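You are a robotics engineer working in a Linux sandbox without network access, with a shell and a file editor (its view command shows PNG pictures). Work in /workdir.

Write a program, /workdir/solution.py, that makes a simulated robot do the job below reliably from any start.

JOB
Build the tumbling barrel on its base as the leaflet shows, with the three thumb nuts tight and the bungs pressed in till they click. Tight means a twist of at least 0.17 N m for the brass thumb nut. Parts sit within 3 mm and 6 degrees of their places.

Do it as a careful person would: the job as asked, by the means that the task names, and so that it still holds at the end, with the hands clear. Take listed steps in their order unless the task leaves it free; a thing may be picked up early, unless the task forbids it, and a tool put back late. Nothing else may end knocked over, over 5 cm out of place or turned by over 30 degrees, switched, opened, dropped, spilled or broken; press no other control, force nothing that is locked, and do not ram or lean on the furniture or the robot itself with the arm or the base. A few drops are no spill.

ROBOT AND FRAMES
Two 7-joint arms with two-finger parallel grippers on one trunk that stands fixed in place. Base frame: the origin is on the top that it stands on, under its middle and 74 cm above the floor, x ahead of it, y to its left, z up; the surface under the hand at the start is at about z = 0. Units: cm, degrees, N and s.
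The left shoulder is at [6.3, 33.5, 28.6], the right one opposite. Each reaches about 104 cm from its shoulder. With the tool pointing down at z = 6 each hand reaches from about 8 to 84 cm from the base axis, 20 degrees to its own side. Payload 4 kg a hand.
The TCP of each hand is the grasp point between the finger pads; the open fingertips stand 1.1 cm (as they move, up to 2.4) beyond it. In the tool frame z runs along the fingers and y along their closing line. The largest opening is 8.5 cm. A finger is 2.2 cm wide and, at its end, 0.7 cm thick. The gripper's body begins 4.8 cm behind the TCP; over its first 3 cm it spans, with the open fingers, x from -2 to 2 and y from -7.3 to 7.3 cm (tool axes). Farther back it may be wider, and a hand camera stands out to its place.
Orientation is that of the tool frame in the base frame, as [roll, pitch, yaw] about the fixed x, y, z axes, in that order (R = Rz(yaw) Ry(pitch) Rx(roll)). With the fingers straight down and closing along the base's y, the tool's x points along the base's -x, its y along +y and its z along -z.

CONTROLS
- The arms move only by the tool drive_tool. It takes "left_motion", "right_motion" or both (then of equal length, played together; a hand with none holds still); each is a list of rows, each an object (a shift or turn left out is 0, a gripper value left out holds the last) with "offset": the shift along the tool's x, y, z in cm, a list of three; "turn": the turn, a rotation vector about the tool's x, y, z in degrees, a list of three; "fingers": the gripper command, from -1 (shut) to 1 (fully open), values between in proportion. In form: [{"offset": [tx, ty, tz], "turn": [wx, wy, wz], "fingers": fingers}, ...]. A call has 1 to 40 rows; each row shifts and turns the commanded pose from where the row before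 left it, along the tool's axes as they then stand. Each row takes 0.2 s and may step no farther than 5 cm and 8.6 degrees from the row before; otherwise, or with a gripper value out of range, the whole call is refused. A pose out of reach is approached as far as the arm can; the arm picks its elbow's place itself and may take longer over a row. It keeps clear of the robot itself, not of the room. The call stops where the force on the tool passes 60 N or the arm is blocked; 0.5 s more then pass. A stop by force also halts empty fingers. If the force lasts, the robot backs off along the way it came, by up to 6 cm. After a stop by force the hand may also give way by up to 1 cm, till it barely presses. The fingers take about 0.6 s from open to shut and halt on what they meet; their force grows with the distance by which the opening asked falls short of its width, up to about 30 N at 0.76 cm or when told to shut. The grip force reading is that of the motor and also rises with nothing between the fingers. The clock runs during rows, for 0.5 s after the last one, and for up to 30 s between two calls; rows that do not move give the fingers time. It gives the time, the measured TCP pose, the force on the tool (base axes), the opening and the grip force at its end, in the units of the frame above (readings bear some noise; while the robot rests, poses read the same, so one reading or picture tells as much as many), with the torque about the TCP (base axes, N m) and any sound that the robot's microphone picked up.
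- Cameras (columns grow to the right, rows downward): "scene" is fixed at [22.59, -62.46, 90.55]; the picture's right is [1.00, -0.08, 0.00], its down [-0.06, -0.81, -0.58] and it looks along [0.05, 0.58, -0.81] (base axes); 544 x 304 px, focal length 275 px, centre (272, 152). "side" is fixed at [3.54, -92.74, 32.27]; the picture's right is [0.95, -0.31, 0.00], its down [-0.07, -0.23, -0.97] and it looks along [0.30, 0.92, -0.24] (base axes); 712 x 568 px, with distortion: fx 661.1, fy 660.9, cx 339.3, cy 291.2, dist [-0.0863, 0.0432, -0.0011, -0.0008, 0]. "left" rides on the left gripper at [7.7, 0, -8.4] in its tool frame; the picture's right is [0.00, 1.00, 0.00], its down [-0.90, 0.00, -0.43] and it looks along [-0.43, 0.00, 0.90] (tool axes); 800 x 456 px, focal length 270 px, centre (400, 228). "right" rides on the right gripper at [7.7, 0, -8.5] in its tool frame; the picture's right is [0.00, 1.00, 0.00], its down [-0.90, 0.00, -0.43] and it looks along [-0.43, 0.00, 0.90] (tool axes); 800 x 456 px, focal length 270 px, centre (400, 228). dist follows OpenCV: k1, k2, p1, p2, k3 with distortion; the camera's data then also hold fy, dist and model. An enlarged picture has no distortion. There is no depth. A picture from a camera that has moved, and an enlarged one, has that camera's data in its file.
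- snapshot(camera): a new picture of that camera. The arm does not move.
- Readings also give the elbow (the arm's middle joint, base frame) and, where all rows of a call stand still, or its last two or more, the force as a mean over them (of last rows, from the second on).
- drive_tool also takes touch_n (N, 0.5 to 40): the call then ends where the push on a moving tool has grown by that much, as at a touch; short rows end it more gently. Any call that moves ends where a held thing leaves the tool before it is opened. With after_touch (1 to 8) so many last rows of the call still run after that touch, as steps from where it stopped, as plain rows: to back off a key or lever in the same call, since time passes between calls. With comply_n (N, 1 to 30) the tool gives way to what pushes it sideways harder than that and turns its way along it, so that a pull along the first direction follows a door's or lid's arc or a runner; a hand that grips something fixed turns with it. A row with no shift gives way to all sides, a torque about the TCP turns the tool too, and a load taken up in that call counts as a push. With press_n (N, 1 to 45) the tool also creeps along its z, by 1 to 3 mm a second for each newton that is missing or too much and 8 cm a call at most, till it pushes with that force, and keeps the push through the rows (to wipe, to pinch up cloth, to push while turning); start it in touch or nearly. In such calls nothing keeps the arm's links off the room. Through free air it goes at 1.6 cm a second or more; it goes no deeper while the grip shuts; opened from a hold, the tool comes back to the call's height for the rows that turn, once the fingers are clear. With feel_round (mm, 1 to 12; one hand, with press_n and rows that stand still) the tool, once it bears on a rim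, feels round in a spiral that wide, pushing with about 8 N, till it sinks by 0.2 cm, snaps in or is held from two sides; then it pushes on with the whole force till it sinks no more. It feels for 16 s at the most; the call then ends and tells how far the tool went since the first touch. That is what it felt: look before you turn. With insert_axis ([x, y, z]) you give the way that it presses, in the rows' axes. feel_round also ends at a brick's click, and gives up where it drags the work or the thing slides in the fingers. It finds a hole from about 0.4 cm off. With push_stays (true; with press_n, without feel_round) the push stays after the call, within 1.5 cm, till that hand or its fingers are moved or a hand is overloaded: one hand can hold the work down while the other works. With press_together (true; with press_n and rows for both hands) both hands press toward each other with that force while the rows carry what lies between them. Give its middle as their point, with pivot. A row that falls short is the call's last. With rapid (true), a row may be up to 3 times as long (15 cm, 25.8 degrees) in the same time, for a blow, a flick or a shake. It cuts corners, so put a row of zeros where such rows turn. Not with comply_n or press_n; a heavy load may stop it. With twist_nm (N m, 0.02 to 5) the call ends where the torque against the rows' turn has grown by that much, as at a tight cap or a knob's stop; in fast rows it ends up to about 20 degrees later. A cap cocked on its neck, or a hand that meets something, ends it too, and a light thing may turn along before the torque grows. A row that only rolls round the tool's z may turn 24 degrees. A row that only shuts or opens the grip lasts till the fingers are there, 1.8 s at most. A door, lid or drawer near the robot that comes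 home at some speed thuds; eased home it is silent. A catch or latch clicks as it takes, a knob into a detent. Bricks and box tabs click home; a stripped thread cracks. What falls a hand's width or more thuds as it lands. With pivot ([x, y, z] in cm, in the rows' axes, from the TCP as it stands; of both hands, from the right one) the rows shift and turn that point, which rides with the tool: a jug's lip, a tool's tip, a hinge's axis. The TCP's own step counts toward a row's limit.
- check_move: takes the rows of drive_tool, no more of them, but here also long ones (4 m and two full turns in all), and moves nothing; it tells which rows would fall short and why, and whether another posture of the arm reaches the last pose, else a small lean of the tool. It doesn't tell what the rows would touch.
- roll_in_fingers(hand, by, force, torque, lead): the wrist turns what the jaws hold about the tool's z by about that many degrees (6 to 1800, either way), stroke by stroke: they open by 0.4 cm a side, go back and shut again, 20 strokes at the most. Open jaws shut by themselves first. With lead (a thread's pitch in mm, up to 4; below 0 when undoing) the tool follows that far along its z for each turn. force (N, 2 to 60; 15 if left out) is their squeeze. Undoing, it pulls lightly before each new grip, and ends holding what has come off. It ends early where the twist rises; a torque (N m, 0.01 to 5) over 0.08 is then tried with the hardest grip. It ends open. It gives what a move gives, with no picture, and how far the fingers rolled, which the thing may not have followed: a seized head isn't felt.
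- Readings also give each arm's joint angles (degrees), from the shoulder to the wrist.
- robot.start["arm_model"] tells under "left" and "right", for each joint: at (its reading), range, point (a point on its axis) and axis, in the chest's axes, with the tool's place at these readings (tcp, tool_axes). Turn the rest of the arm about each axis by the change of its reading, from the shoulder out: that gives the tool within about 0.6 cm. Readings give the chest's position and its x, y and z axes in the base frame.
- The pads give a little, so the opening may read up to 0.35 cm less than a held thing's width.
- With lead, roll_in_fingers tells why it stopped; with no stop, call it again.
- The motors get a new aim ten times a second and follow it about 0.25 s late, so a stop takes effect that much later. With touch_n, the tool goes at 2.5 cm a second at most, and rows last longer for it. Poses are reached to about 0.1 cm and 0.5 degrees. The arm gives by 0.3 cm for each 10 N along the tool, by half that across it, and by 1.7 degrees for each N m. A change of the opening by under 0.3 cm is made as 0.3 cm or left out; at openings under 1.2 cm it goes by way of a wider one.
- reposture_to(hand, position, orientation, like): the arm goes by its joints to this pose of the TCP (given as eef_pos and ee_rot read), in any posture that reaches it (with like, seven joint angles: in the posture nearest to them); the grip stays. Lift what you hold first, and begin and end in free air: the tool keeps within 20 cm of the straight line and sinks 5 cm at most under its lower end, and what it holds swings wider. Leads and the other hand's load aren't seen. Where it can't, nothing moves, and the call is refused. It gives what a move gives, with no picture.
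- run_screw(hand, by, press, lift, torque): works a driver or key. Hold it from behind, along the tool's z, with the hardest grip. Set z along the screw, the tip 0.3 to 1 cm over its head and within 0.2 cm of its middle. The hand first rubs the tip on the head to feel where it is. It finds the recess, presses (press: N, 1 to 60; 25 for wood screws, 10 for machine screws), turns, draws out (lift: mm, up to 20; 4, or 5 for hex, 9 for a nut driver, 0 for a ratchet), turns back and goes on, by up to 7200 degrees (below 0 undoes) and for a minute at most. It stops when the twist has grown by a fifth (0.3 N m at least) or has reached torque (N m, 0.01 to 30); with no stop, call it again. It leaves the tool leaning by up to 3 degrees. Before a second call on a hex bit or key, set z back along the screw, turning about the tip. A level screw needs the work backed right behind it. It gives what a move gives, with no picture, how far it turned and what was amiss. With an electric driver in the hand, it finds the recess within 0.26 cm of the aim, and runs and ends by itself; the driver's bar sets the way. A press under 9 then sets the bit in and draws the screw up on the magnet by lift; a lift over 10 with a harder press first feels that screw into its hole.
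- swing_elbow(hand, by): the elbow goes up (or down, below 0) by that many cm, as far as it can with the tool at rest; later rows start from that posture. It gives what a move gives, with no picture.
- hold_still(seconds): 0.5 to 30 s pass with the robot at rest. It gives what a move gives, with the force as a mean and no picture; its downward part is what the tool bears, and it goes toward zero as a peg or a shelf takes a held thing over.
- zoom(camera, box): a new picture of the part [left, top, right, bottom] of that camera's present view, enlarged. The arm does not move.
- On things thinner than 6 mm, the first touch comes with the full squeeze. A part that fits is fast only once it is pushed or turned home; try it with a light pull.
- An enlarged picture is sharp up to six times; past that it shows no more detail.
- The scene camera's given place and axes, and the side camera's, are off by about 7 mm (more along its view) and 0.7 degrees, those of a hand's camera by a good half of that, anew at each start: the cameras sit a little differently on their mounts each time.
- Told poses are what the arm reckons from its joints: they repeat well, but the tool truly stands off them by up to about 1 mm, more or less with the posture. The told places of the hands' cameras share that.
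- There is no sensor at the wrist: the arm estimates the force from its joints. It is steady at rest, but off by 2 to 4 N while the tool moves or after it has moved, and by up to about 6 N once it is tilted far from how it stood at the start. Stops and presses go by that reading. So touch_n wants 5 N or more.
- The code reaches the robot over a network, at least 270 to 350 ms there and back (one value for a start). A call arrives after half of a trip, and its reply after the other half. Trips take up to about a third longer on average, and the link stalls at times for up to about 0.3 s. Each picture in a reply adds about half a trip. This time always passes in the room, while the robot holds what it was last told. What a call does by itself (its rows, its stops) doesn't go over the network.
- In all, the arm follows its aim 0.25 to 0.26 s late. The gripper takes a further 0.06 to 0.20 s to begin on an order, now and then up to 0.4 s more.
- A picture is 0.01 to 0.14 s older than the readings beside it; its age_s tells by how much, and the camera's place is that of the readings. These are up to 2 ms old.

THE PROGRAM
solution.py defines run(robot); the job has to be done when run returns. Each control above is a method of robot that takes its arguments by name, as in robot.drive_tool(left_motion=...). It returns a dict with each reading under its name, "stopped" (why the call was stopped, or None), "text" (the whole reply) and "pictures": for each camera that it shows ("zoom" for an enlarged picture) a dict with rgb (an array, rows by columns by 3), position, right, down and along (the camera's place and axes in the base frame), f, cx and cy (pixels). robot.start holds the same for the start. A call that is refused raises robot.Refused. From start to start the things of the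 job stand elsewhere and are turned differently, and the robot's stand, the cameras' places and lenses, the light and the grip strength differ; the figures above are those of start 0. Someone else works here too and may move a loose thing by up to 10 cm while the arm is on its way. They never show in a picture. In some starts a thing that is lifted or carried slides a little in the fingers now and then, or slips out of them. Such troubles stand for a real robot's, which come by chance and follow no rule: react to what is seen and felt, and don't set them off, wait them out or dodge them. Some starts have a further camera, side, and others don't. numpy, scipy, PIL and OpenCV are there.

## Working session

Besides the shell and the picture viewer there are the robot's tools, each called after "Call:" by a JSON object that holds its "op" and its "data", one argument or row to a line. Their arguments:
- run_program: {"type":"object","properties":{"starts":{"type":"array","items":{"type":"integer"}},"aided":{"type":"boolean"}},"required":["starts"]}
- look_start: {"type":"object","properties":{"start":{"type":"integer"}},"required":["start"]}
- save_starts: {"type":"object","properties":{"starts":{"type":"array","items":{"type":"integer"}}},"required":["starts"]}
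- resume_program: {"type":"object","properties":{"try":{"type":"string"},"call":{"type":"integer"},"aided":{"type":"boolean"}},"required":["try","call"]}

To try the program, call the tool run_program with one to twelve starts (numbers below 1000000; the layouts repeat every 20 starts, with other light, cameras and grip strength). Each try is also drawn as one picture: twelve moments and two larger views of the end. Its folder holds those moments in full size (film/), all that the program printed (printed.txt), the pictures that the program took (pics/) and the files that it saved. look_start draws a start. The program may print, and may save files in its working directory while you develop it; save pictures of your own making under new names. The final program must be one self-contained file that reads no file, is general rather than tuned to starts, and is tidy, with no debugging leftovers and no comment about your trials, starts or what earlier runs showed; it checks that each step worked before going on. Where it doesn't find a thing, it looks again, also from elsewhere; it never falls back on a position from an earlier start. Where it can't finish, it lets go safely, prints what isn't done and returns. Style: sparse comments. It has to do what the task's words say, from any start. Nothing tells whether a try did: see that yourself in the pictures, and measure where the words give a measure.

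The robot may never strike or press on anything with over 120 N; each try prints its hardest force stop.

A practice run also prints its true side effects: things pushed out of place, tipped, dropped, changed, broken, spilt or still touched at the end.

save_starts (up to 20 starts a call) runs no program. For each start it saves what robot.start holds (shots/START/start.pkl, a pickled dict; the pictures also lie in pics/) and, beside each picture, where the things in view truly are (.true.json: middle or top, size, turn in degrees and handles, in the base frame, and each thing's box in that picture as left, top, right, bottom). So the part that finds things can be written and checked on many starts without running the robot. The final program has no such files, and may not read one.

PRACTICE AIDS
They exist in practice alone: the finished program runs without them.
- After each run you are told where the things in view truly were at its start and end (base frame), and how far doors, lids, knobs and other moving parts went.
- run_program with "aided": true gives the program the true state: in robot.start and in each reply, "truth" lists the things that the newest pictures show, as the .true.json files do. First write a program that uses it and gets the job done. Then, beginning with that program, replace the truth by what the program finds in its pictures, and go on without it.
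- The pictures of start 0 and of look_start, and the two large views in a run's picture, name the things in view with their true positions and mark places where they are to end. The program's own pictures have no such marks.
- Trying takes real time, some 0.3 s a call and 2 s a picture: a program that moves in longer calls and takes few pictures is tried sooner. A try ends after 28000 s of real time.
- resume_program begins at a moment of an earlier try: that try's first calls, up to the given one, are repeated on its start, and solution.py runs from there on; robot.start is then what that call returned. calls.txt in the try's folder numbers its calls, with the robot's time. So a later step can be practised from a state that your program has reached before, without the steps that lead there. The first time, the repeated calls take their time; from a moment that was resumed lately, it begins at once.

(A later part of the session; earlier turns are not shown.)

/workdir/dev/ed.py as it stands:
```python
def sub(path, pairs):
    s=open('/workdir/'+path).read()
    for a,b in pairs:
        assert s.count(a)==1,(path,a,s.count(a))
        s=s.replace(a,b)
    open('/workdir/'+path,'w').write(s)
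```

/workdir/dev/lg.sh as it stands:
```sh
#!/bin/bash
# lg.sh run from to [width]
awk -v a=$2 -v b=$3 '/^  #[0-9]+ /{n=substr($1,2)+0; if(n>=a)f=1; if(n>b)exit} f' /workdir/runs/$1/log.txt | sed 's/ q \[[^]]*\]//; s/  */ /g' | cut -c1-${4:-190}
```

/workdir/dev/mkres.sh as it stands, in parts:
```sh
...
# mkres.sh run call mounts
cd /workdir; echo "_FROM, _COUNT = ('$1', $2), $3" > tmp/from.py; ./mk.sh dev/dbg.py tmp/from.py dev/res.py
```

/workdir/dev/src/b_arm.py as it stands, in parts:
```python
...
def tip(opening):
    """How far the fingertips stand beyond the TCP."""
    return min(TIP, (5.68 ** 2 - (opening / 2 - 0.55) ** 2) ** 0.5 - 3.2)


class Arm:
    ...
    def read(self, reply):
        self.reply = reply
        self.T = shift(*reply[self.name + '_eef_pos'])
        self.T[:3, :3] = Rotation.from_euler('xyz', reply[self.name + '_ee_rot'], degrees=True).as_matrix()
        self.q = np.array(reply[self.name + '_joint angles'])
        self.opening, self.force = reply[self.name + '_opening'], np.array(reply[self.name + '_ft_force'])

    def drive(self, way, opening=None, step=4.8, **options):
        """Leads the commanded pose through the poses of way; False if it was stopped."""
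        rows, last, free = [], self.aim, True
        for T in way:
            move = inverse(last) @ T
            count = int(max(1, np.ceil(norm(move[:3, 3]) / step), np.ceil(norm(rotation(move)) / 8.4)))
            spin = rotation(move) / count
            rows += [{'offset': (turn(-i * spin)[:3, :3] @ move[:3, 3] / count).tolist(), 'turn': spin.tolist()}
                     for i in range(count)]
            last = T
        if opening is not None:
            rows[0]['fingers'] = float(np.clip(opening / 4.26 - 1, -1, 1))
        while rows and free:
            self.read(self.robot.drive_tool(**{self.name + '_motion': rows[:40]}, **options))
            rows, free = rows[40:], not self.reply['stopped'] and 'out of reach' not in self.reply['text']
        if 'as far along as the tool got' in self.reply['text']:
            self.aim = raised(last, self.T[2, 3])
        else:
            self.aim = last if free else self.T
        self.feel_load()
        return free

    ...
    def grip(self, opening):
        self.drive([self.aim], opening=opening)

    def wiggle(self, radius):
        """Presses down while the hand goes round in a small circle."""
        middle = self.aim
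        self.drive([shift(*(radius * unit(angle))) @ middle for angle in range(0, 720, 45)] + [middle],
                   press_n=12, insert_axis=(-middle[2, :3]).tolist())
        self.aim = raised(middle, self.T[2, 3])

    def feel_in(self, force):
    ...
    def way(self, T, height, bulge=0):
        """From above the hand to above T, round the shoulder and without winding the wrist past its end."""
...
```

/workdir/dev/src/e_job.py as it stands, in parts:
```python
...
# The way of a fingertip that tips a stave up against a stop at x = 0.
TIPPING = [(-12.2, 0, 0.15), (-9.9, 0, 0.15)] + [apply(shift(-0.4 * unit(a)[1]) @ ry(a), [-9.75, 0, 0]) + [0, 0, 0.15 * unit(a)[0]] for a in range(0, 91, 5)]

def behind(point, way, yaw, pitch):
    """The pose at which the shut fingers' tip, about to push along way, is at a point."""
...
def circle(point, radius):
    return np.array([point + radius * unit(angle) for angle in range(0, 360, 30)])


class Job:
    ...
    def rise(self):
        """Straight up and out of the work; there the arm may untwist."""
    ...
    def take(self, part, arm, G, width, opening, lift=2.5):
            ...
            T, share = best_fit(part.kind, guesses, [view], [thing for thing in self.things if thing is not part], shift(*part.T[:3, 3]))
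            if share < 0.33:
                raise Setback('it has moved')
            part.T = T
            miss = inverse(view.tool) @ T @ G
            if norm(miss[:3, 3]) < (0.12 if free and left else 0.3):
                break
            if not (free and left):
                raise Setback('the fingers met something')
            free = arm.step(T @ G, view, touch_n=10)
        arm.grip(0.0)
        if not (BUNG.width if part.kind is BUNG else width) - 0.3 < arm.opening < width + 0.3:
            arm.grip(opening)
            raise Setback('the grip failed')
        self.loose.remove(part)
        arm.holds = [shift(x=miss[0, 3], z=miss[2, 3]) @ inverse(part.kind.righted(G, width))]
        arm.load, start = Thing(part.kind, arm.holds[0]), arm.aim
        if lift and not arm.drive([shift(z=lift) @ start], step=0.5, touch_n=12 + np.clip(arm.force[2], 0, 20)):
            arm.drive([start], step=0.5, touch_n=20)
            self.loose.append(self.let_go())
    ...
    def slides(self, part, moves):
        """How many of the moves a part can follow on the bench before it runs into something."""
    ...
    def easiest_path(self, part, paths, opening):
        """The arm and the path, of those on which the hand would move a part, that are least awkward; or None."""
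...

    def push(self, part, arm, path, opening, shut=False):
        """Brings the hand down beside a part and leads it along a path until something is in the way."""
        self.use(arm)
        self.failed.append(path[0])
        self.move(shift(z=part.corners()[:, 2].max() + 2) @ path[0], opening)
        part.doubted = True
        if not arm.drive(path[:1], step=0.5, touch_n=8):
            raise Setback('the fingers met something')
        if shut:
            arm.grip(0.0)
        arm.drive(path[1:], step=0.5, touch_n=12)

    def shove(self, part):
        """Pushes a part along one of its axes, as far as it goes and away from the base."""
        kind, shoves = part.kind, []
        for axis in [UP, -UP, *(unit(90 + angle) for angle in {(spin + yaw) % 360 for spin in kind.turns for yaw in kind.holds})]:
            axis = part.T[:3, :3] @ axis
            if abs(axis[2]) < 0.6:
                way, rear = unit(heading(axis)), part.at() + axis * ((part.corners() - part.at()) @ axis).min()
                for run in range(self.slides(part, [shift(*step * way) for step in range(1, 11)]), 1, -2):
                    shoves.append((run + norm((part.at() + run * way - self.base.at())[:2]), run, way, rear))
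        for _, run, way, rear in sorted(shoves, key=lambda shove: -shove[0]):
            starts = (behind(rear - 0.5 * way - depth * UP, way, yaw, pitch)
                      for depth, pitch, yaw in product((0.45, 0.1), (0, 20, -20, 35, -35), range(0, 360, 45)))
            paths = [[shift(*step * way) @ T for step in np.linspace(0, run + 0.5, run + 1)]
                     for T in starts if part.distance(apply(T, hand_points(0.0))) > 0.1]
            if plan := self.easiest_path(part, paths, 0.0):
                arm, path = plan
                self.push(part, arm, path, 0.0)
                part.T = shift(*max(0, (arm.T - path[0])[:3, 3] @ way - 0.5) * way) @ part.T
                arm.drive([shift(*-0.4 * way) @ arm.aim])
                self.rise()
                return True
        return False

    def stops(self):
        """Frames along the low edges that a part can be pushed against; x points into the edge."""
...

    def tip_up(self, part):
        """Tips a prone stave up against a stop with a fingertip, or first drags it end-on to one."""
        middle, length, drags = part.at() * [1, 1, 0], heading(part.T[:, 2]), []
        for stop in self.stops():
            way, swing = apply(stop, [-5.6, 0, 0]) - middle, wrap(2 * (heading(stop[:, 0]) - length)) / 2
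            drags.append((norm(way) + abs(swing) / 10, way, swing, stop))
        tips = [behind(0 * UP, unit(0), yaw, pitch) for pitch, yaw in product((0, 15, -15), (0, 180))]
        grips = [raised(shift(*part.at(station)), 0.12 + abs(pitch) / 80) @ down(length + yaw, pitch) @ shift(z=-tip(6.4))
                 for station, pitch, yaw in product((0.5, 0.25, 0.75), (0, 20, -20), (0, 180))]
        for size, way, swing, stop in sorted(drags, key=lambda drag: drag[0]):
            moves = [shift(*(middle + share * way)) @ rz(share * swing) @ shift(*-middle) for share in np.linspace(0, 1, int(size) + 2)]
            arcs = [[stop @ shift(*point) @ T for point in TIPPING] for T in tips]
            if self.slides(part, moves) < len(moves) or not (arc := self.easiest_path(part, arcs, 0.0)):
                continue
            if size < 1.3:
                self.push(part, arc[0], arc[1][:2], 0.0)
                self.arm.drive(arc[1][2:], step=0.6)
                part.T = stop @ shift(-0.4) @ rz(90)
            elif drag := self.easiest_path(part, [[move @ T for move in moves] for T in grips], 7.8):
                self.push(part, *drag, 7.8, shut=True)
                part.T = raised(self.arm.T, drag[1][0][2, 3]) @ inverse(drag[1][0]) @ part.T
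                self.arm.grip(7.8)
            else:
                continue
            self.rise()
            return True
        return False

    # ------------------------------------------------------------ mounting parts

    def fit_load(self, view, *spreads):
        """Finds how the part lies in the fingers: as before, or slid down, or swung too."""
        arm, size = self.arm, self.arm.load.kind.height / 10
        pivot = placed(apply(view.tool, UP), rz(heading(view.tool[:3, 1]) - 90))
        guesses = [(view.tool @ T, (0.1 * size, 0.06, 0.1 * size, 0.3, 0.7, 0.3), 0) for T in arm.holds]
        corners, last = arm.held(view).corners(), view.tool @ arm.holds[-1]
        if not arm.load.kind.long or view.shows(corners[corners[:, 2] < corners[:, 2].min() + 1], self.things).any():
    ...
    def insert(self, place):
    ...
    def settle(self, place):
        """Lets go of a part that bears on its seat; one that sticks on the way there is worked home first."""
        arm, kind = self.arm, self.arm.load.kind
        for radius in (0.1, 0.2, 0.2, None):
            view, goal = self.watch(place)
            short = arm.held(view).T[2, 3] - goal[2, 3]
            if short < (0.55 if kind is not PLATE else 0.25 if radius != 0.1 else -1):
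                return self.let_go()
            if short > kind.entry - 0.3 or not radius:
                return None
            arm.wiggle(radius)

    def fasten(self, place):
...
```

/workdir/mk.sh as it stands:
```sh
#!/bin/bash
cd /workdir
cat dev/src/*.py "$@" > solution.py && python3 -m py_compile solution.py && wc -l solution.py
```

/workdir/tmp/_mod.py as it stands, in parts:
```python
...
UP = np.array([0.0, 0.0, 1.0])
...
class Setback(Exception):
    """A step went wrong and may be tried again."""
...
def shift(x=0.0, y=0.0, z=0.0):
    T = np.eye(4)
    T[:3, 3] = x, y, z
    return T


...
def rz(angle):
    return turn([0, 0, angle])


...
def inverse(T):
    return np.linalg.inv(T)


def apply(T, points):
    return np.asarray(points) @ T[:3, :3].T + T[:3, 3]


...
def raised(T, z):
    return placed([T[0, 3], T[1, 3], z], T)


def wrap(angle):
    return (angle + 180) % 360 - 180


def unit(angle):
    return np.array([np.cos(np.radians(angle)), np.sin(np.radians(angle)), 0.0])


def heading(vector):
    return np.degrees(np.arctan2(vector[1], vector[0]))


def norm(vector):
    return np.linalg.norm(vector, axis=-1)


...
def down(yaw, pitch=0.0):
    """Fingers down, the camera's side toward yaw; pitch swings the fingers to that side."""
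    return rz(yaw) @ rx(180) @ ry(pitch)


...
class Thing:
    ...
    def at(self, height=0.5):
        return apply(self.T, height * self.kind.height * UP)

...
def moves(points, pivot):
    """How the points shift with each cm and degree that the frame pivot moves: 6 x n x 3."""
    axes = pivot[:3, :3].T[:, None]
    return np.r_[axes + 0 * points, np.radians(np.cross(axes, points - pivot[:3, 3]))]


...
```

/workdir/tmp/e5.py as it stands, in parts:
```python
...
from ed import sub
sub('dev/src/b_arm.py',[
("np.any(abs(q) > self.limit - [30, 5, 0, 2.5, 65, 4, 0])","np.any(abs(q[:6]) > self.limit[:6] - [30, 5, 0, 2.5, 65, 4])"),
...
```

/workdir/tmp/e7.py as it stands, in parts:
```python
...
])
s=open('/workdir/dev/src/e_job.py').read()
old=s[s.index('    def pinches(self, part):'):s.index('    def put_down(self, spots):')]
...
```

```bash
cd /workdir && python3 - <<'E'
import sys; sys.path.insert(0,'dev')
from ed import sub
sub('dev/src/b_arm.py',[("""            self.aim = raised(last, self.T[2, 3])
        else:""","""            trail = np.linspace([self.aim, *way[:-1]], way, 600).reshape(-1, 4, 4)
            self.aim = trail[np.argmin(norm(trail[:, :3, 3] - self.T[:3, 3]))]
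        else:"""),
('''    def wiggle(self, radius):
        """Presses down while the hand goes round in a small circle."""
        middle = self.aim
        self.drive([shift(*(radius * unit(angle))) @ middle for angle in range(0, 720, 45)] + [middle],
                   press_n=12, insert_axis=(-middle[2, :3]).tolist())
        self.aim = raised(middle, self.T[2, 3])
''','''    def wipe(self, way, force):
        """Presses down while the hand goes along a level way."""
        free = self.drive(way, step=0.6, press_n=force, insert_axis=(-self.aim[2, :3]).tolist())
        self.aim = raised(way[-1], self.T[2, 3]) if free else self.T
''')])
sub('dev/src/e_job.py',[("            arm.wiggle(radius)\n","            arm.wipe([shift(*(radius * unit(angle))) @ arm.aim for angle in range(0, 720, 45)] + [arm.aim], 12)\n"),
('''    def push(self, part, arm, path, opening, shut=False):
        """Brings the hand down beside a part and leads it along a path until something is in the way."""
''','''    def approach(self, part, arm, path, opening=0.0):
        """Brings the hand down to where a path begins."""
'''),
('''        if shut:
            arm.grip(0.0)
        arm.drive(path[1:], step=0.5, touch_n=12)
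''',''),
("""                self.push(part, arm, path, 0.0)
""","""                self.approach(part, arm, path)
                arm.drive(path[1:], step=0.5, touch_n=12)
"""),
("""        grips = [raised(shift(*part.at(station)), 0.12 + abs(pitch) / 80) @ down(length + yaw, pitch) @ shift(z=-tip(6.4))
                 for station, pitch, yaw in product((0.5, 0.25, 0.75), (0, 20, -20), (0, 180))]
""","""        presses = [raised(shift(*part.at(station)), 1.4) @ down(length + yaw, pitch) @ shift(z=-tip(3.5))
                   for station, pitch, yaw in product((0.5, 0.3, 0.7), (0, 20, -20), range(0, 360, 90))]
"""),
("""                self.push(part, arc[0], arc[1][:2], 0.0)
                self.arm.drive(arc[1][2:], step=0.6)
""","""                self.approach(part, *arc)
                self.arm.drive(arc[1][1:2], step=0.5, touch_n=12)
                self.arm.drive(arc[1][2:], step=0.6)
"""),
("""for T in grips], 7.8):
                self.push(part, *drag, 7.8, shut=True)
                part.T = raised(self.arm.T, drag[1][0][2, 3]) @ inverse(drag[1][0]) @ part.T
                self.arm.grip(7.8)
""","""for T in presses], 3.5):
                self.approach(part, *drag, 3.5)
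                self.arm.wipe(drag[1][:1] * 8 + drag[1], 8)
                part.T = moves[-1] @ part.T
"""),
])
s=open('dev/dbg.py').read().replace("'push'","'approach'"); open('dev/dbg.py','w').write(s)
E
./mk.sh dev/dbg.py dev/topple.py
```

```text
1836 solution.py
```

Call:
{"op": "run_program", "data": {
  "starts": [20,21,25],
  "aided": true
}}

```text
start 20: the program ran to its end; ended at 407 s after 155 calls; force stops 0; side effects: none; picture: runs/038_start20/film.png
truly, at the start (base frame, cm): wooden stave middle [21.5, 18.0, 5.6], turned -90.0 degrees; wooden stave middle [25.5, 18.0, 5.6], turned -90.0 degrees; wooden stave middle [29.5, 18.0, 5.6], turned -90.0 degrees; wooden stave middle [33.5, 18.0, 5.6], turned -90.0 degrees; wooden stave middle [37.5, 18.0, 5.6], turned -90.0 degrees; wooden stave middle [41.5, 18.0, 5.6], turned -90.0 degrees; blue vane middle [21.5, 27.5, 5.5], turned -90.0 degrees; blue vane middle [26.0, 27.5, 5.5], turned -90.0 degrees; blue vane middle [30.5, 27.5, 5.5], turned -90.0 degrees; six-sided axle middle [39.0, 27.5, 7.6], turned -90.0 degrees; spacer tube middle [24.5, 34.4, 5.6], turned -90.0 degrees; spacer tube middle [31.5, 34.4, 5.6], turned -90.0 degrees; spacer tube middle [38.5, 34.4, 5.6], turned -90.0 degrees; green end plate middle [23.4, -25.3, 1.9], turned -86.0 degrees; brass thumb nut middle [54.3, -25.1, 0.8], turned 86.0 degrees; orange bung middle [43.5, -43.7, 1.2], turned 137.0 degrees
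truly, at the end (base frame, cm): wooden stave middle [21.5, 18.0, 5.6], turned -90.0 degrees; wooden stave middle [25.5, 18.0, 5.6], turned -90.0 degrees; wooden stave middle [29.5, 18.0, 5.6], turned -90.0 degrees; wooden stave middle [33.5, 18.0, 5.6], turned -90.0 degrees; wooden stave middle [37.1, -0.1, 5.8], turned -90.0 degrees; wooden stave middle [16.2, 2.2, 0.4], turned 35.0 degrees; blue vane middle [21.5, 27.5, 5.5], turned -90.0 degrees; blue vane middle [26.0, 27.5, 5.5], turned -90.0 degrees; blue vane middle [30.5, 27.5, 5.5], turned -90.0 degrees; six-sided axle middle [39.0, 27.5, 7.6], turned -90.0 degrees; spacer tube middle [24.5, 34.4, 5.6], turned -90.0 degrees; spacer tube middle [31.5, 34.4, 5.6], turned -90.0 degrees; spacer tube middle [38.5, 34.4, 5.6], turned -90.0 degrees; green end plate middle [23.4, -25.3, 1.9], turned -86.0 degrees; brass thumb nut middle [54.3, -25.1, 0.8], turned 86.0 degrees; orange bung middle [43.5, -43.7, 1.2], turned 137.0 degrees
done

start 21: the program ran to its end; ended at 538 s after 185 calls; force stops 0; side effects: none; picture: runs/038_start21/film.png
truly, at the start (base frame, cm): wooden stave middle [26.5, -12.0, 5.6], turned -90.0 degrees; wooden stave middle [30.5, -12.0, 5.6], turned -90.0 degrees; wooden stave middle [34.5, -12.0, 5.6], turned -90.0 degrees; wooden stave middle [38.5, -12.0, 5.6], turned -90.0 degrees; wooden stave middle [42.5, -12.0, 5.6], turned -90.0 degrees; wooden stave middle [46.5, -12.0, 5.6], turned -90.0 degrees; blue vane middle [26.5, -2.5, 5.5], turned -90.0 degrees; blue vane middle [31.0, -2.5, 5.5], turned -90.0 degrees; blue vane middle [35.5, -2.5, 5.5], turned -90.0 degrees; six-sided axle middle [44.0, -2.5, 7.6], turned -90.0 degrees; spacer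 tube middle [29.5, 4.4, 5.6], turned -90.0 degrees; spacer tube middle [36.5, 4.4, 5.6], turned -90.0 degrees; spacer tube middle [43.5, 4.4, 5.6], turned -90.0 degrees; green end plate middle [22.4, -56.4, 1.9], turned -65.0 degrees; brass thumb nut middle [39.7, -68.5, 0.8], turned 93.0 degrees; orange bung middle [61.4, -57.0, 1.2], turned 146.0 degrees
truly, at the end (base frame, cm): wooden stave middle [26.5, -12.0, 5.6], turned -90.0 degrees; wooden stave middle [30.5, -12.0, 5.6], turned -90.0 degrees; wooden stave middle [34.5, -12.0, 5.6], turned -90.0 degrees; wooden stave middle [38.5, -12.0, 5.6], turned -90.0 degrees; wooden stave middle [42.5, -12.0, 5.6], turned -90.0 degrees; wooden stave middle [42.1, -30.1, 5.8], turned 90.0 degrees; blue vane middle [26.5, -2.5, 5.5], turned -90.0 degrees; blue vane middle [31.0, -2.5, 5.5], turned -90.0 degrees; blue vane middle [35.5, -2.5, 5.5], turned -90.0 degrees; six-sided axle middle [44.0, -2.5, 7.6], turned -90.0 degrees; spacer tube middle [29.5, 4.4, 5.6], turned -90.0 degrees; spacer tube middle [36.5, 4.4, 5.6], turned -90.0 degrees; spacer tube middle [43.5, 4.4, 5.6], turned -90.0 degrees; green end plate middle [22.4, -56.4, 1.9], turned -65.0 degrees; brass thumb nut middle [39.7, -68.5, 0.8], turned 93.0 degrees; orange bung middle [61.4, -57.0, 1.2], turned 146.0 degrees
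done

start 25: the program crashed; ended at 943 s after 331 calls; force stops 0; side effects: none; picture: runs/038_start25/film.png
truly, at the start (base frame, cm): wooden stave middle [26.5, 18.0, 5.6], turned -90.0 degrees; wooden stave middle [30.5, 18.0, 5.6], turned -90.0 degrees; wooden stave middle [34.5, 18.0, 5.6], turned -90.0 degrees; wooden stave middle [38.5, 18.0, 5.6], turned -90.0 degrees; wooden stave middle [42.5, 18.0, 5.6], turned -90.0 degrees; wooden stave middle [46.5, 18.0, 5.6], turned -90.0 degrees; blue vane middle [26.5, 27.5, 5.5], turned -90.0 degrees; blue vane middle [31.0, 27.5, 5.5], turned -90.0 degrees; blue vane middle [35.5, 27.5, 5.5], turned -90.0 degrees; six-sided axle middle [44.0, 27.5, 7.6], turned -90.0 degrees; spacer tube middle [29.5, 34.4, 5.6], turned -90.0 degrees; spacer tube middle [36.5, 34.4, 5.6], turned -90.0 degrees; spacer tube middle [43.5, 34.4, 5.6], turned -90.0 degrees; green end plate middle [27.0, -23.6, 1.9], turned 176.0 degrees; brass thumb nut middle [63.0, -27.1, 0.8], turned 7.0 degrees; orange bung middle [49.7, 1.0, 1.2], turned -91.0 degrees
truly, at the end (base frame, cm): wooden stave middle [26.5, 18.0, 5.6], turned -90.0 degrees; wooden stave middle [30.5, 18.0, 5.6], turned -90.0 degrees; wooden stave middle [34.5, 18.0, 5.6], turned -90.0 degrees; wooden stave middle [38.5, 18.0, 5.6], turned -90.0 degrees; wooden stave middle [42.5, 18.0, 5.6], turned -90.0 degrees; wooden stave middle [55.1, 27.8, 0.4], turned -90.0 degrees; blue vane middle [26.5, 27.5, 5.5], turned -90.0 degrees; blue vane middle [31.0, 27.5, 5.5], turned -90.0 degrees; blue vane middle [35.5, 27.5, 5.5], turned -90.0 degrees; six-sided axle middle [44.0, 27.5, 7.6], turned -90.0 degrees; spacer tube middle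 [29.5, 34.4, 5.6], turned -90.0 degrees; spacer tube middle [36.5, 34.4, 5.6], turned -90.0 degrees; spacer tube middle [43.5, 34.4, 5.6], turned -90.0 degrees; green end plate middle [27.0, -23.6, 1.9], turned 176.0 degrees; brass thumb nut middle [63.0, -27.1, 0.8], turned 7.0 degrees; orange bung middle [49.7, 1.0, 1.2], turned -91.0 degrees
call cap
```

```bash
cd /workdir && for n in 20 21 25; do echo == $n; awk '/TOPPLED/{f=1} f' runs/038_start$n/log.txt | awk '/^  #[0-9]+ /{n=$1} /^(>|!!!|  ->)/{print n, $0}' | cut -c1-100 | grep -v "examine True\|restage\|> approach" | head -34; done; dev/lg.sh 038_start20 50 62 220
```

```text
== 20
 > examine stave [17.39 -2.4   0.41] yaw 27.0 lean 90.0 cpu 14
#49 > tip_up stave [17.81 -2.61  0.23] yaw 27.0 lean 89.8 cpu 16
#57   -> tip_up True cpu 16
#57 > examine stave [21.45  1.73  0.23] yaw 80.1 lean 89.8 cpu 16
#65   -> examine False cpu 19
#65 > search stave [16.53  2.59  0.25] cpu 19
#73 > examine stave [13.25  6.38  0.39] yaw -152.9 lean 90.4 cpu 28
#77 > tip_up stave [17.79 -2.52  0.23] yaw 27.2 lean 89.5 cpu 29
#84   -> tip_up True cpu 30
#84 > examine stave [21.45  1.73  0.23] yaw 80.1 lean 89.5 cpu 30
#92   -> examine False cpu 33
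#92 > search stave [16.53  2.59  0.27] cpu 33
#100 > examine stave [13.13  6.67  0.39] yaw -152.3 lean 90.2 cpu 41
#104 > tip_up stave [17.76 -2.19  0.22] yaw 27.5 lean 89.2 cpu 43
#114   -> tip_up True cpu 44
#114 > examine stave [21.45  1.73  0.22] yaw 80.1 lean 89.2 cpu 44
#121   -> examine False cpu 47
#121 > search stave [16.53  2.59  0.29] cpu 47
#129 > examine stave [13.42  6.36  0.34] yaw -145.0 lean 90.3 cpu 56
#133 > tip_up stave [19.24 -1.88  0.22] yaw 35.1 lean 89.7 cpu 58
#133   -> tip_up False cpu 58
#133 > take stave [37.64 17.99  0.6 ] yaw -89.9 lean 0.0 right [-0.   -0.   10.93] yaw 180.0 lean 18
#141 > insert [5.6 0.  0.8] yaw -90.0 lean 0.0 cpu 59
#148 > settle [5.6 0.  0.8] yaw -90.0 lean 0.0 cpu 61
#150 > check stave [5.6 0.  0.8] yaw -90.0 lean 0.0 cpu 61
== 21
 > examine stave [18.86 -9.65  0.39] yaw 171.5 lean 90.1 cpu 13
#51 > tip_up stave [18.83 -9.26  0.37] yaw 171.7 lean 89.9 cpu 15
#59   -> tip_up True cpu 17
#59 > examine stave [ 18.86 -19.81   0.37] yaw -120.0 lean 89.9 cpu 17
#67   -> examine False cpu 20
#67 > search stave [ 23.2  -22.31   0.38] cpu 20
#75 > examine stave [ 18.37 -18.41   0.26] yaw -129.4 lean 89.5 cpu 29
#81 > tip_up stave [ 18.32 -18.42   0.29] yaw -129.2 lean 89.7 cpu 31
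#88   -> tip_up True cpu 32
#88 > examine stave [ 18.86 -19.81   0.29] yaw -120.0 lean 89.7 cpu 32
#96 > tip_up stave [ 18.76 -19.08   0.29] yaw -126.2 lean 89.6 cpu 35
#104   -> tip_up True cpu 36
#104 > examine stave [ 27.7  -24.91   0.  ] yaw 60.0 lean 0.0 cpu 36
#111   -> examine False cpu 38
#111 > search stave [ 27.7  -24.91   5.  ] cpu 38
#119 > examine stave [ 19.38 -18.93   0.34] yaw -127.0 lean 90.0 cpu 47
#123 > tip_up stave [ 19.33 -18.95   0.29] yaw -126.8 lean 89.7 cpu 49
#131   -> tip_up True cpu 49
#131 > examine stave [ 27.7  -24.91   0.  ] yaw 60.0 lean 0.0 cpu 49
#138   -> examine False cpu 52
#138 > search stave [ 27.7  -24.91   5.  ] cpu 52
#146 > examine stave [ 19.83 -19.34   0.37] yaw -123.0 lean 89.7 cpu 61
#150 > tip_up stave [ 19.81 -19.37   0.26] yaw -122.9 lean 89.9 cpu 63
#158   -> tip_up True cpu 63
#158 > examine stave [ 27.7  -24.91   0.  ] yaw 60.0 lean 0.0 cpu 63
#161 > take stave [ 28.09 -24.28  -0.18] yaw 55.3 lean 0.6 right [ 0.    0.   10.93] yaw 0.0 lean 18
#171 > insert [5.6 0.  0.8] yaw -90.0 lean 0.0 cpu 65
#178 > settle [5.6 0.  0.8] yaw -90.0 lean 0.0 cpu 68
#180 > check stave [5.6 0.  0.8] yaw -90.0 lean 0.0 cpu 68
== 25
 > examine stave [59.16 31.19  0.36] yaw -35.5 lean 90.0 cpu 13
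#49 > tip_up stave [58.78 30.89  0.28] yaw -35.4 lean 89.1 cpu 14
#56   -> tip_up True cpu 15
#56 > examine stave [49.79 34.97  0.25] yaw -89.9 lean 89.1 cpu 15
#64   -> examine False cpu 18
#64 > search stave [54.79 34.97  0.33] cpu 18
#72 > examine stave [51.25 32.74  0.34] yaw -69.4 lean 89.9 cpu 26
#76 > tip_up stave [60.62 36.27  0.22] yaw 110.6 lean 89.6 cpu 28
#83   -> tip_up True cpu 28
#83 > examine stave [59.79 34.98  0.18] yaw 90.1 lean 89.6 cpu 28
#91   -> examine False cpu 31
#91 > search stave [54.79 34.97  0.22] cpu 31
#99 > examine stave [50.12 33.63  0.35] yaw -75.7 lean 89.8 cpu 39
#103 > tip_up stave [59.83 36.13  0.22] yaw 104.4 lean 89.4 cpu 40
#110   -> tip_up True cpu 41
#110 > examine stave [59.79 34.98  0.19] yaw 90.1 lean 89.4 cpu 41
#118   -> examine False cpu 44
#118 > search stave [54.79 34.97  0.24] cpu 44
#126 > examine stave [50.09 33.65  0.25] yaw -75.5 lean 89.5 cpu 52
#130 > tip_up stave [50.04 33.63  0.2 ] yaw -75.7 lean 89.8 cpu 54
#137   -> tip_up True cpu 54
#137 > examine stave [49.79 34.97  0.17] yaw -89.9 lean 89.8 cpu 54
#145   -> examine False cpu 57
#145 > search stave [54.79 34.97  0.18] cpu 57
#153 > examine stave [59.75 36.27  0.41] yaw 103.3 lean 90.4 cpu 65
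#157 > tip_up stave [59.7  36.27  0.22] yaw 103.3 lean 89.9 cpu 67
#164   -> tip_up True cpu 67
#164 > examine stave [59.79 34.98  0.18] yaw 90.1 lean 89.9 cpu 67
#172   -> examine False cpu 70
#172 > search stave [54.79 34.97  0.19] cpu 70
#180 > examine stave [59.73 36.27  0.39] yaw 103.3 lean 90.2 cpu 80
#184 > tip_up stave [59.76 36.24  0.35] yaw 103.3 lean 89.9 cpu 81
#191   -> tip_up True cpu 82
#191 > examine stave [59.79 34.98  0.31] yaw 90.1 lean 89.9 cpu 82
 #52 133 l drive 14 [15.44 1.9 6.65] [ 179.8 -0.1 -152.8] F [-1.3 -0.5 -1.5] op 3.48 
 #53 134 l drive 1 [15.57 1.85 6.38] [-180. 0. -152.8] F [-0.1 -0.2 -1. ] op 3.48 
 #54 136 l drive 6 {'touch_n': 8} [15.57 1.86 3.7 ] [ 179.9 0. -152.8] F [-0.1 -0.5 -2. ] op 3.48 
 #55 140 l drive 16 {'press_n': 8} [16.64 2.55 3.09] [ 180. -0.3 -100.3] F [-0.4 -1. 6.5] op 3.52 
 #56 142 l drive 2 [16.58 2.63 4.79] [-179.9 -0.2 -100.2] F [-0.9 -0.3 -1.3] op 3.48 
 #57 143 l drive 4 [16.51 2.68 21.68] [-179.9 -0.4 -100.3] F [-0.4 0.2 -1.6] op 3.48 
 -> tip_up True cpu 16
> examine stave [21.45 1.73 0.23] yaw 80.1 lean 89.8 cpu 16
 #58 146 l drive 9 [16.58 2.7 12.34] [ 179.9 0. -150. ] F [ 0.7 -0.7 -1.9] op 8.47 
 #59 147 l drive 1 [16.52 2.5 12.73] [ 180. 0. -149.9] F [ 0. -1. -1.4] op 8.47 
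 #61 153 l drive 22 [16.49 2.55 12.73] [179.7 -0.1 -0.1] F [ 0.8 0. -1.4] op 8.47 
 best [60, 62] examine stave 0.14 [0.13 0.13 0.09 0.15 0.14] [21.87 1.13 -0.13] yaw -104.4 lean 87.6 moved [ 0.41 -0.6 -0.36] ERR [ 1.63 0.37 -0.32] tilt 90
```

```bash
cd /workdir && dev/lg.sh 038_start21 96 104 200; dev/lg.sh 038_start21 124 130 200;  dev/lg.sh 038_start21 151 157 200
```

```text
 #96 274 l drive 37 [ 19.21 -20.08 11.93] [179.8 20.1 149.7] F [ 0.2 -0.5 0.1] op 8.51 
 best [91, 93, 95, 97] examine stave 0.52 [0.34 0.5 0.39 0.52 0.41] [ 18.76 -19.08 0.29] yaw -126.2 lean 89.6 moved [-0.1 0.74 0. ] ERR [-0.11 0.07 -0.08] tilt 90
 -> examine True cpu 35
> restage stave [ 18.76 -19.08 0.29] yaw -126.2 lean 89.6 [ 42.05 -29.95 0.8 ] yaw -90.0 lean 0.0 cpu 35
 -> restage False cpu 35
> tip_up stave [ 18.76 -19.08 0.29] yaw -126.2 lean 89.6 cpu 35
> approach stave [ 18.76 -19.08 0.29] yaw -126.2 lean 89.6 left cpu 35
 #99 283 l drive 26 [ 16.5 -18.55 5.41] [179.8 -0.1 -29.9] F [-0.3 -2.5 2.1] op 0.0 
 #100 285 l drive 6 {'touch_n': 8} [ 16.46 -18.49 2.64] [179.9 -0.1 -30.1] F [-0.5 -2.2 1.9] op 0.0 
 #101 287 l drive 5 {'touch_n': 12} [ 18.35 -19.63 2.65] [179.9 0. -30.1] F [-1.9 -0.9 0.2] op 0.0 
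 #102 295 l drive 37 [ 26.71 -24.39 12.25] [179.8 -0.1 -30. ] F [ 0.2 -1. 0.4] op 0.0 
 #103 297 l drive 2 [ 26.67 -24.36 14.29] [179.8 -0.1 -30. ] F [-0.2 -1. -0.2] op 0.0 
 #104 298 l drive 2 [ 26.64 -24.39 21.97] [179.8 -0.2 -30.1] F [ 0.9 -1.2 0.6] op 0.0 
 -> tip_up True cpu 36
> examine stave [ 27.7 -24.91 0. ] yaw 60.0 lean 0.0 cpu 36
 #126 373 l drive 7 [ 16.24 -18.43 5.53] [179.9 -15.2 -29.7] F [-0.3 -0.3 0.2] op 0.0 
 #127 375 l drive 6 {'touch_n': 8} [ 16.24 -18.42 2.76] [-180. -15.2 -29.7] F [ 0.1 -0.7 -0.8] op 0.0 
 #128 377 l drive 5 {'touch_n': 12} [ 17.99 -19.44 2.8 ] [-180. -14.9 -29.9] F [-6.2 -0.1 2.8] op 0.0 
 #129 385 l drive 37 [ 26.45 -24.25 12.36] [179.9 -15.1 -29.7] F [-1.7 -0.7 0.3] op 0.0 
 #130 386 l drive 3 [ 26.45 -24.2 14.33] [179.9 -15.2 -29.7] F [-1.6 -1.6 0.9] op 0.0 
 #153 464 l drive 10 [ 16.94 -18.81 5.39] [179.8 14.9 -29.7] F [-0.2 -2.9 1.6] op 0.0 
 #154 466 l drive 6 {'touch_n': 8} [ 16.97 -18.9 2.76] [179.8 14.9 -29.6] F [-0.5 -1.6 0.1] op 0.0 
 #155 468 l drive 5 {'touch_n': 12} [ 18.84 -19.96 2.72] [179.8 15. -29.6] F [-1.2 0.4 1.6] op 0.0 
 #156 476 l drive 37 [ 27.27 -24.82 12.58] [179.6 14.7 -29.6] F [-0.6 -0.6 3.5] op 0.0 
 #157 478 l drive 2 [ 27.18 -24.66 14.36] [179.8 14.9 -29.6] F [ 1.1 -0.4 -0.6] op 0.0 
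```

```bash
cd /workdir && python3 - <<'E'
import sys; sys.path.insert(0,'dev')
from ed import sub
s=open('dev/src/e_job.py').read()
a=s.index("    def tip_up(self, part):"); b=s.index("    # ------------------------------------------------------------ mounting parts")
new='''    def tip_up(self, part):
        """Tips a prone stave up against a stop with a fingertip, or first drags it end-on to one."""
        middle, length, drags = part.at() * [1, 1, 0], heading(part.T[:, 2]), []
        for stop in self.stops():
            way, swing = apply(stop, [-5.6, 0, 0]) - middle, wrap(2 * (heading(stop[:, 0]) - length)) / 2
            drags.append((norm(way) + abs(swing) / 10, way, swing, stop))
        tips = [behind(0 * UP, unit(0), yaw, pitch) for pitch, yaw in product((0, 15, -15), (0, 180))]
        grips = [raised(shift(*part.at(station)), 0.12 + abs(pitch) / 80) @ down(length + yaw, pitch) @ shift(z=-tip(6.2))
                 for station, pitch, yaw in product((0.5, 0.25, 0.75), (0, 20, -20), (0, 180))]
        for size, way, swing, stop in sorted(drags, key=lambda drag: drag[0]):
            moves = [shift(*(middle + share * way)) @ rz(share * swing) @ shift(*-middle) for share in np.linspace(0, 1, int(size) + 2)]
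            arcs = [[stop @ shift(*point) @ T for point in TIPPING] for T in tips]
            if self.slides(part, moves) < len(moves) or not (arc := self.easiest_path(part, arcs, 0.0)):
                continue
            if size < 1.5:
                arm, path = self.approach(part, *arc)
                arm.drive(path[1:2], step=0.3, touch_n=6)
                bite = shift(*(arm.aim - path[2])[:3, 3] + 0.3 * stop[:3, 0])
                arm.drive([bite @ T for T in path[2:]], step=0.6)
                part.T = stop @ shift(-0.4) @ rz(90)
            elif drag := self.easiest_path(part, [[move @ T for move in moves] for T in grips], 7.8):
                arm, path = self.approach(part, *drag, 7.8)
                arm.grip(6.2)
                arm.drive(path[1:], step=0.5, touch_n=12)
                part.T = arm.aim @ inverse(path[0]) @ part.T
                arm.drive([shift(z=0.5) @ arm.aim], step=0.1)
                arm.grip(7.8)
            else:
                continue
            self.rise()
            return True
        return False

'''
open('dev/src/e_job.py','w').write(s[:a]+new+s[b:])
sub('dev/src/e_job.py',[("(-9.9, 0, 0.15)]","(-9, 0, 0.15)]"),
("""            raise Setback('the fingers met something')

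    def shove""","""            raise Setback('the fingers met something')
        return arm, path

    def shove"""),
("""                arm, path = plan
                self.approach(part, arm, path)
""","""                arm, path = self.approach(part, *plan)
"""),
("            arm.wipe([shift(*(radius * unit(angle))) @ arm.aim for angle in range(0, 720, 45)] + [arm.aim], 12)\n","            arm.wiggle(radius)\n")])
sub('dev/src/b_arm.py',[('''    def wipe(self, way, force):
        """Presses down while the hand goes along a level way."""
        free = self.drive(way, step=0.6, press_n=force, insert_axis=(-self.aim[2, :3]).tolist())
        self.aim = raised(way[-1], self.T[2, 3]) if free else self.T
''','''    def wiggle(self, radius):
        """Presses down while the hand goes round in a small circle."""
        middle = self.aim
        self.drive([shift(*(radius * unit(angle))) @ middle for angle in range(0, 720, 45)] + [middle],
                   press_n=12, insert_axis=(-middle[2, :3]).tolist())
        self.aim = raised(middle, self.T[2, 3])
''')])
E
./mk.sh dev/dbg.py dev/topple.py; sed -i 's/> 330/> 230/' dev/topple.py;./mk.sh dev/dbg.py dev/topple.py
```

```text
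1842 solution.py
1842 solution.py
```

Call:
{"op": "run_program", "data": {
  "starts": [20,21,25,26],
  "aided": true
}}

```text
start 20: the program ran to its end; ended at 242 s after 100 calls; force stops 0; side effects: none; picture: runs/039_start20/film.png
truly, at the start (base frame, cm): wooden stave middle [21.5, 18.0, 5.6], turned -90.0 degrees; wooden stave middle [25.5, 18.0, 5.6], turned -90.0 degrees; wooden stave middle [29.5, 18.0, 5.6], turned -90.0 degrees; wooden stave middle [33.5, 18.0, 5.6], turned -90.0 degrees; wooden stave middle [37.5, 18.0, 5.6], turned -90.0 degrees; wooden stave middle [41.5, 18.0, 5.6], turned -90.0 degrees; blue vane middle [21.5, 27.5, 5.5], turned -90.0 degrees; blue vane middle [26.0, 27.5, 5.5], turned -90.0 degrees; blue vane middle [30.5, 27.5, 5.5], turned -90.0 degrees; six-sided axle middle [39.0, 27.5, 7.6], turned -90.0 degrees; spacer tube middle [24.5, 34.4, 5.6], turned -90.0 degrees; spacer tube middle [31.5, 34.4, 5.6], turned -90.0 degrees; spacer tube middle [38.5, 34.4, 5.6], turned -90.0 degrees; green end plate middle [23.4, -25.3, 1.9], turned -86.0 degrees; brass thumb nut middle [54.3, -25.1, 0.8], turned 86.0 degrees; orange bung middle [43.5, -43.7, 1.2], turned 137.0 degrees
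truly, at the end (base frame, cm): wooden stave middle [21.5, 18.0, 5.6], turned -90.0 degrees; wooden stave middle [25.5, 18.0, 5.6], turned -90.0 degrees; wooden stave middle [29.5, 18.0, 5.6], turned -90.0 degrees; wooden stave middle [33.5, 18.0, 5.6], turned -90.0 degrees; wooden stave middle [37.5, 18.0, 5.6], turned -90.0 degrees; wooden stave middle [37.1, 0.0, 5.8], turned -90.0 degrees; blue vane middle [21.5, 27.5, 5.5], turned -90.0 degrees; blue vane middle [26.0, 27.5, 5.5], turned -90.0 degrees; blue vane middle [30.5, 27.5, 5.5], turned -90.0 degrees; six-sided axle middle [39.0, 27.5, 7.6], turned -90.0 degrees; spacer tube middle [24.5, 34.4, 5.6], turned -90.0 degrees; spacer tube middle [31.5, 34.4, 5.6], turned -90.0 degrees; spacer tube middle [38.5, 34.4, 5.6], turned -90.0 degrees; green end plate middle [23.4, -25.3, 1.9], turned -86.0 degrees; brass thumb nut middle [54.3, -25.1, 0.8], turned 86.0 degrees; orange bung middle [43.5, -43.7, 1.2], turned 137.0 degrees
done

start 21: the program ran to its end; ended at 505 s after 171 calls; force stops 0; side effects: none; picture: runs/039_start21/film.png
truly, at the start (base frame, cm): wooden stave middle [26.5, -12.0, 5.6], turned -90.0 degrees; wooden stave middle [30.5, -12.0, 5.6], turned -90.0 degrees; wooden stave middle [34.5, -12.0, 5.6], turned -90.0 degrees; wooden stave middle [38.5, -12.0, 5.6], turned -90.0 degrees; wooden stave middle [42.5, -12.0, 5.6], turned -90.0 degrees; wooden stave middle [46.5, -12.0, 5.6], turned -90.0 degrees; blue vane middle [26.5, -2.5, 5.5], turned -90.0 degrees; blue vane middle [31.0, -2.5, 5.5], turned -90.0 degrees; blue vane middle [35.5, -2.5, 5.5], turned -90.0 degrees; six-sided axle middle [44.0, -2.5, 7.6], turned -90.0 degrees; spacer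 tube middle [29.5, 4.4, 5.6], turned -90.0 degrees; spacer tube middle [36.5, 4.4, 5.6], turned -90.0 degrees; spacer tube middle [43.5, 4.4, 5.6], turned -90.0 degrees; green end plate middle [22.4, -56.4, 1.9], turned -65.0 degrees; brass thumb nut middle [39.7, -68.5, 0.8], turned 93.0 degrees; orange bung middle [61.4, -57.0, 1.2], turned 146.0 degrees
truly, at the end (base frame, cm): wooden stave middle [26.5, -12.0, 5.6], turned -90.0 degrees; wooden stave middle [30.5, -12.0, 5.6], turned -90.0 degrees; wooden stave middle [34.5, -12.0, 5.6], turned -90.0 degrees; wooden stave middle [38.5, -12.0, 5.6], turned -90.0 degrees; wooden stave middle [42.5, -12.0, 5.6], turned -90.0 degrees; wooden stave middle [42.1, -30.0, 5.8], turned 90.0 degrees; blue vane middle [26.5, -2.5, 5.5], turned -90.0 degrees; blue vane middle [31.0, -2.5, 5.5], turned -90.0 degrees; blue vane middle [35.5, -2.5, 5.5], turned -90.0 degrees; six-sided axle middle [44.0, -2.5, 7.6], turned -90.0 degrees; spacer tube middle [29.5, 4.4, 5.6], turned -90.0 degrees; spacer tube middle [36.5, 4.4, 5.6], turned -90.0 degrees; spacer tube middle [43.5, 4.4, 5.6], turned -90.0 degrees; green end plate middle [22.4, -56.4, 1.9], turned -65.0 degrees; brass thumb nut middle [39.7, -68.5, 0.8], turned 93.0 degrees; orange bung middle [61.4, -57.0, 1.2], turned 146.0 degrees
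done

start 25: the program ran to its end; ended at 319 s after 122 calls; force stops 0; side effects: none; picture: runs/039_start25/film.png
truly, at the start (base frame, cm): wooden stave middle [26.5, 18.0, 5.6], turned -90.0 degrees; wooden stave middle [30.5, 18.0, 5.6], turned -90.0 degrees; wooden stave middle [34.5, 18.0, 5.6], turned -90.0 degrees; wooden stave middle [38.5, 18.0, 5.6], turned -90.0 degrees; wooden stave middle [42.5, 18.0, 5.6], turned -90.0 degrees; wooden stave middle [46.5, 18.0, 5.6], turned -90.0 degrees; blue vane middle [26.5, 27.5, 5.5], turned -90.0 degrees; blue vane middle [31.0, 27.5, 5.5], turned -90.0 degrees; blue vane middle [35.5, 27.5, 5.5], turned -90.0 degrees; six-sided axle middle [44.0, 27.5, 7.6], turned -90.0 degrees; spacer tube middle [29.5, 34.4, 5.6], turned -90.0 degrees; spacer tube middle [36.5, 34.4, 5.6], turned -90.0 degrees; spacer tube middle [43.5, 34.4, 5.6], turned -90.0 degrees; green end plate middle [27.0, -23.6, 1.9], turned 176.0 degrees; brass thumb nut middle [63.0, -27.1, 0.8], turned 7.0 degrees; orange bung middle [49.7, 1.0, 1.2], turned -91.0 degrees
truly, at the end (base frame, cm): wooden stave middle [26.5, 18.0, 5.6], turned -90.0 degrees; wooden stave middle [30.5, 18.0, 5.6], turned -90.0 degrees; wooden stave middle [34.5, 18.0, 5.6], turned -90.0 degrees; wooden stave middle [38.5, 18.0, 5.6], turned -90.0 degrees; wooden stave middle [42.5, 18.0, 5.6], turned -90.0 degrees; wooden stave middle [42.1, -0.1, 5.8], turned -90.0 degrees; blue vane middle [26.5, 27.5, 5.5], turned -90.0 degrees; blue vane middle [31.0, 27.5, 5.5], turned -90.0 degrees; blue vane middle [35.5, 27.5, 5.5], turned -90.0 degrees; six-sided axle middle [44.0, 27.5, 7.6], turned -90.0 degrees; spacer tube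 middle [29.5, 34.4, 5.6], turned -90.0 degrees; spacer tube middle [36.5, 34.4, 5.6], turned -90.0 degrees; spacer tube middle [43.5, 34.4, 5.6], turned -90.0 degrees; green end plate middle [27.0, -23.6, 1.9], turned 176.0 degrees; brass thumb nut middle [63.0, -27.1, 0.8], turned 7.0 degrees; orange bung middle [49.7, 1.0, 1.2], turned -91.0 degrees
done

start 26: the program ran to its end; ended at 494 s after 199 calls; force stops 0; side effects: none; picture: runs/039_start26/film.png
truly, at the start (base frame, cm): wooden stave middle [26.5, 8.0, 5.6], turned -90.0 degrees; wooden stave middle [30.5, 8.0, 5.6], turned -90.0 degrees; wooden stave middle [34.5, 8.0, 5.6], turned -90.0 degrees; wooden stave middle [38.5, 8.0, 5.6], turned -90.0 degrees; wooden stave middle [42.5, 8.0, 5.6], turned -90.0 degrees; wooden stave middle [46.5, 8.0, 5.6], turned -90.0 degrees; blue vane middle [26.5, 17.5, 5.5], turned -90.0 degrees; blue vane middle [31.0, 17.5, 5.5], turned -90.0 degrees; blue vane middle [35.5, 17.5, 5.5], turned -90.0 degrees; six-sided axle middle [44.0, 17.5, 7.6], turned -90.0 degrees; spacer tube middle [29.5, 24.4, 5.6], turned -90.0 degrees; spacer tube middle [36.5, 24.4, 5.6], turned -90.0 degrees; spacer tube middle [43.5, 24.4, 5.6], turned -90.0 degrees; green end plate middle [23.0, -31.4, 1.9], turned 3.0 degrees; brass thumb nut middle [60.3, -43.8, 0.8], turned 153.0 degrees; orange bung middle [56.5, -56.5, 1.2], turned 33.0 degrees
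truly, at the end (base frame, cm): wooden stave middle [26.5, 8.0, 5.6], turned -90.0 degrees; wooden stave middle [30.5, 8.0, 5.6], turned -90.0 degrees; wooden stave middle [34.5, 8.0, 5.6], turned -90.0 degrees; wooden stave middle [38.5, 8.0, 5.6], turned -90.0 degrees; wooden stave middle [42.1, -10.0, 5.8], turned -90.0 degrees; wooden stave middle [28.7, -8.1, 2.1], turned 93.0 degrees; blue vane middle [26.5, 17.5, 5.5], turned -90.0 degrees; blue vane middle [31.0, 17.5, 5.5], turned -90.0 degrees; blue vane middle [35.5, 17.5, 5.5], turned -90.0 degrees; six-sided axle middle [44.0, 17.5, 7.6], turned -90.0 degrees; spacer tube middle [29.5, 24.4, 5.6], turned -90.0 degrees; spacer tube middle [36.5, 24.4, 5.6], turned -90.0 degrees; spacer tube middle [43.5, 24.4, 5.6], turned -90.0 degrees; green end plate middle [23.0, -31.4, 1.9], turned 3.0 degrees; brass thumb nut middle [60.3, -43.8, 0.8], turned 153.0 degrees; orange bung middle [56.5, -56.5, 1.2], turned 33.0 degrees
stave: it slipped out of the fingers
done
```

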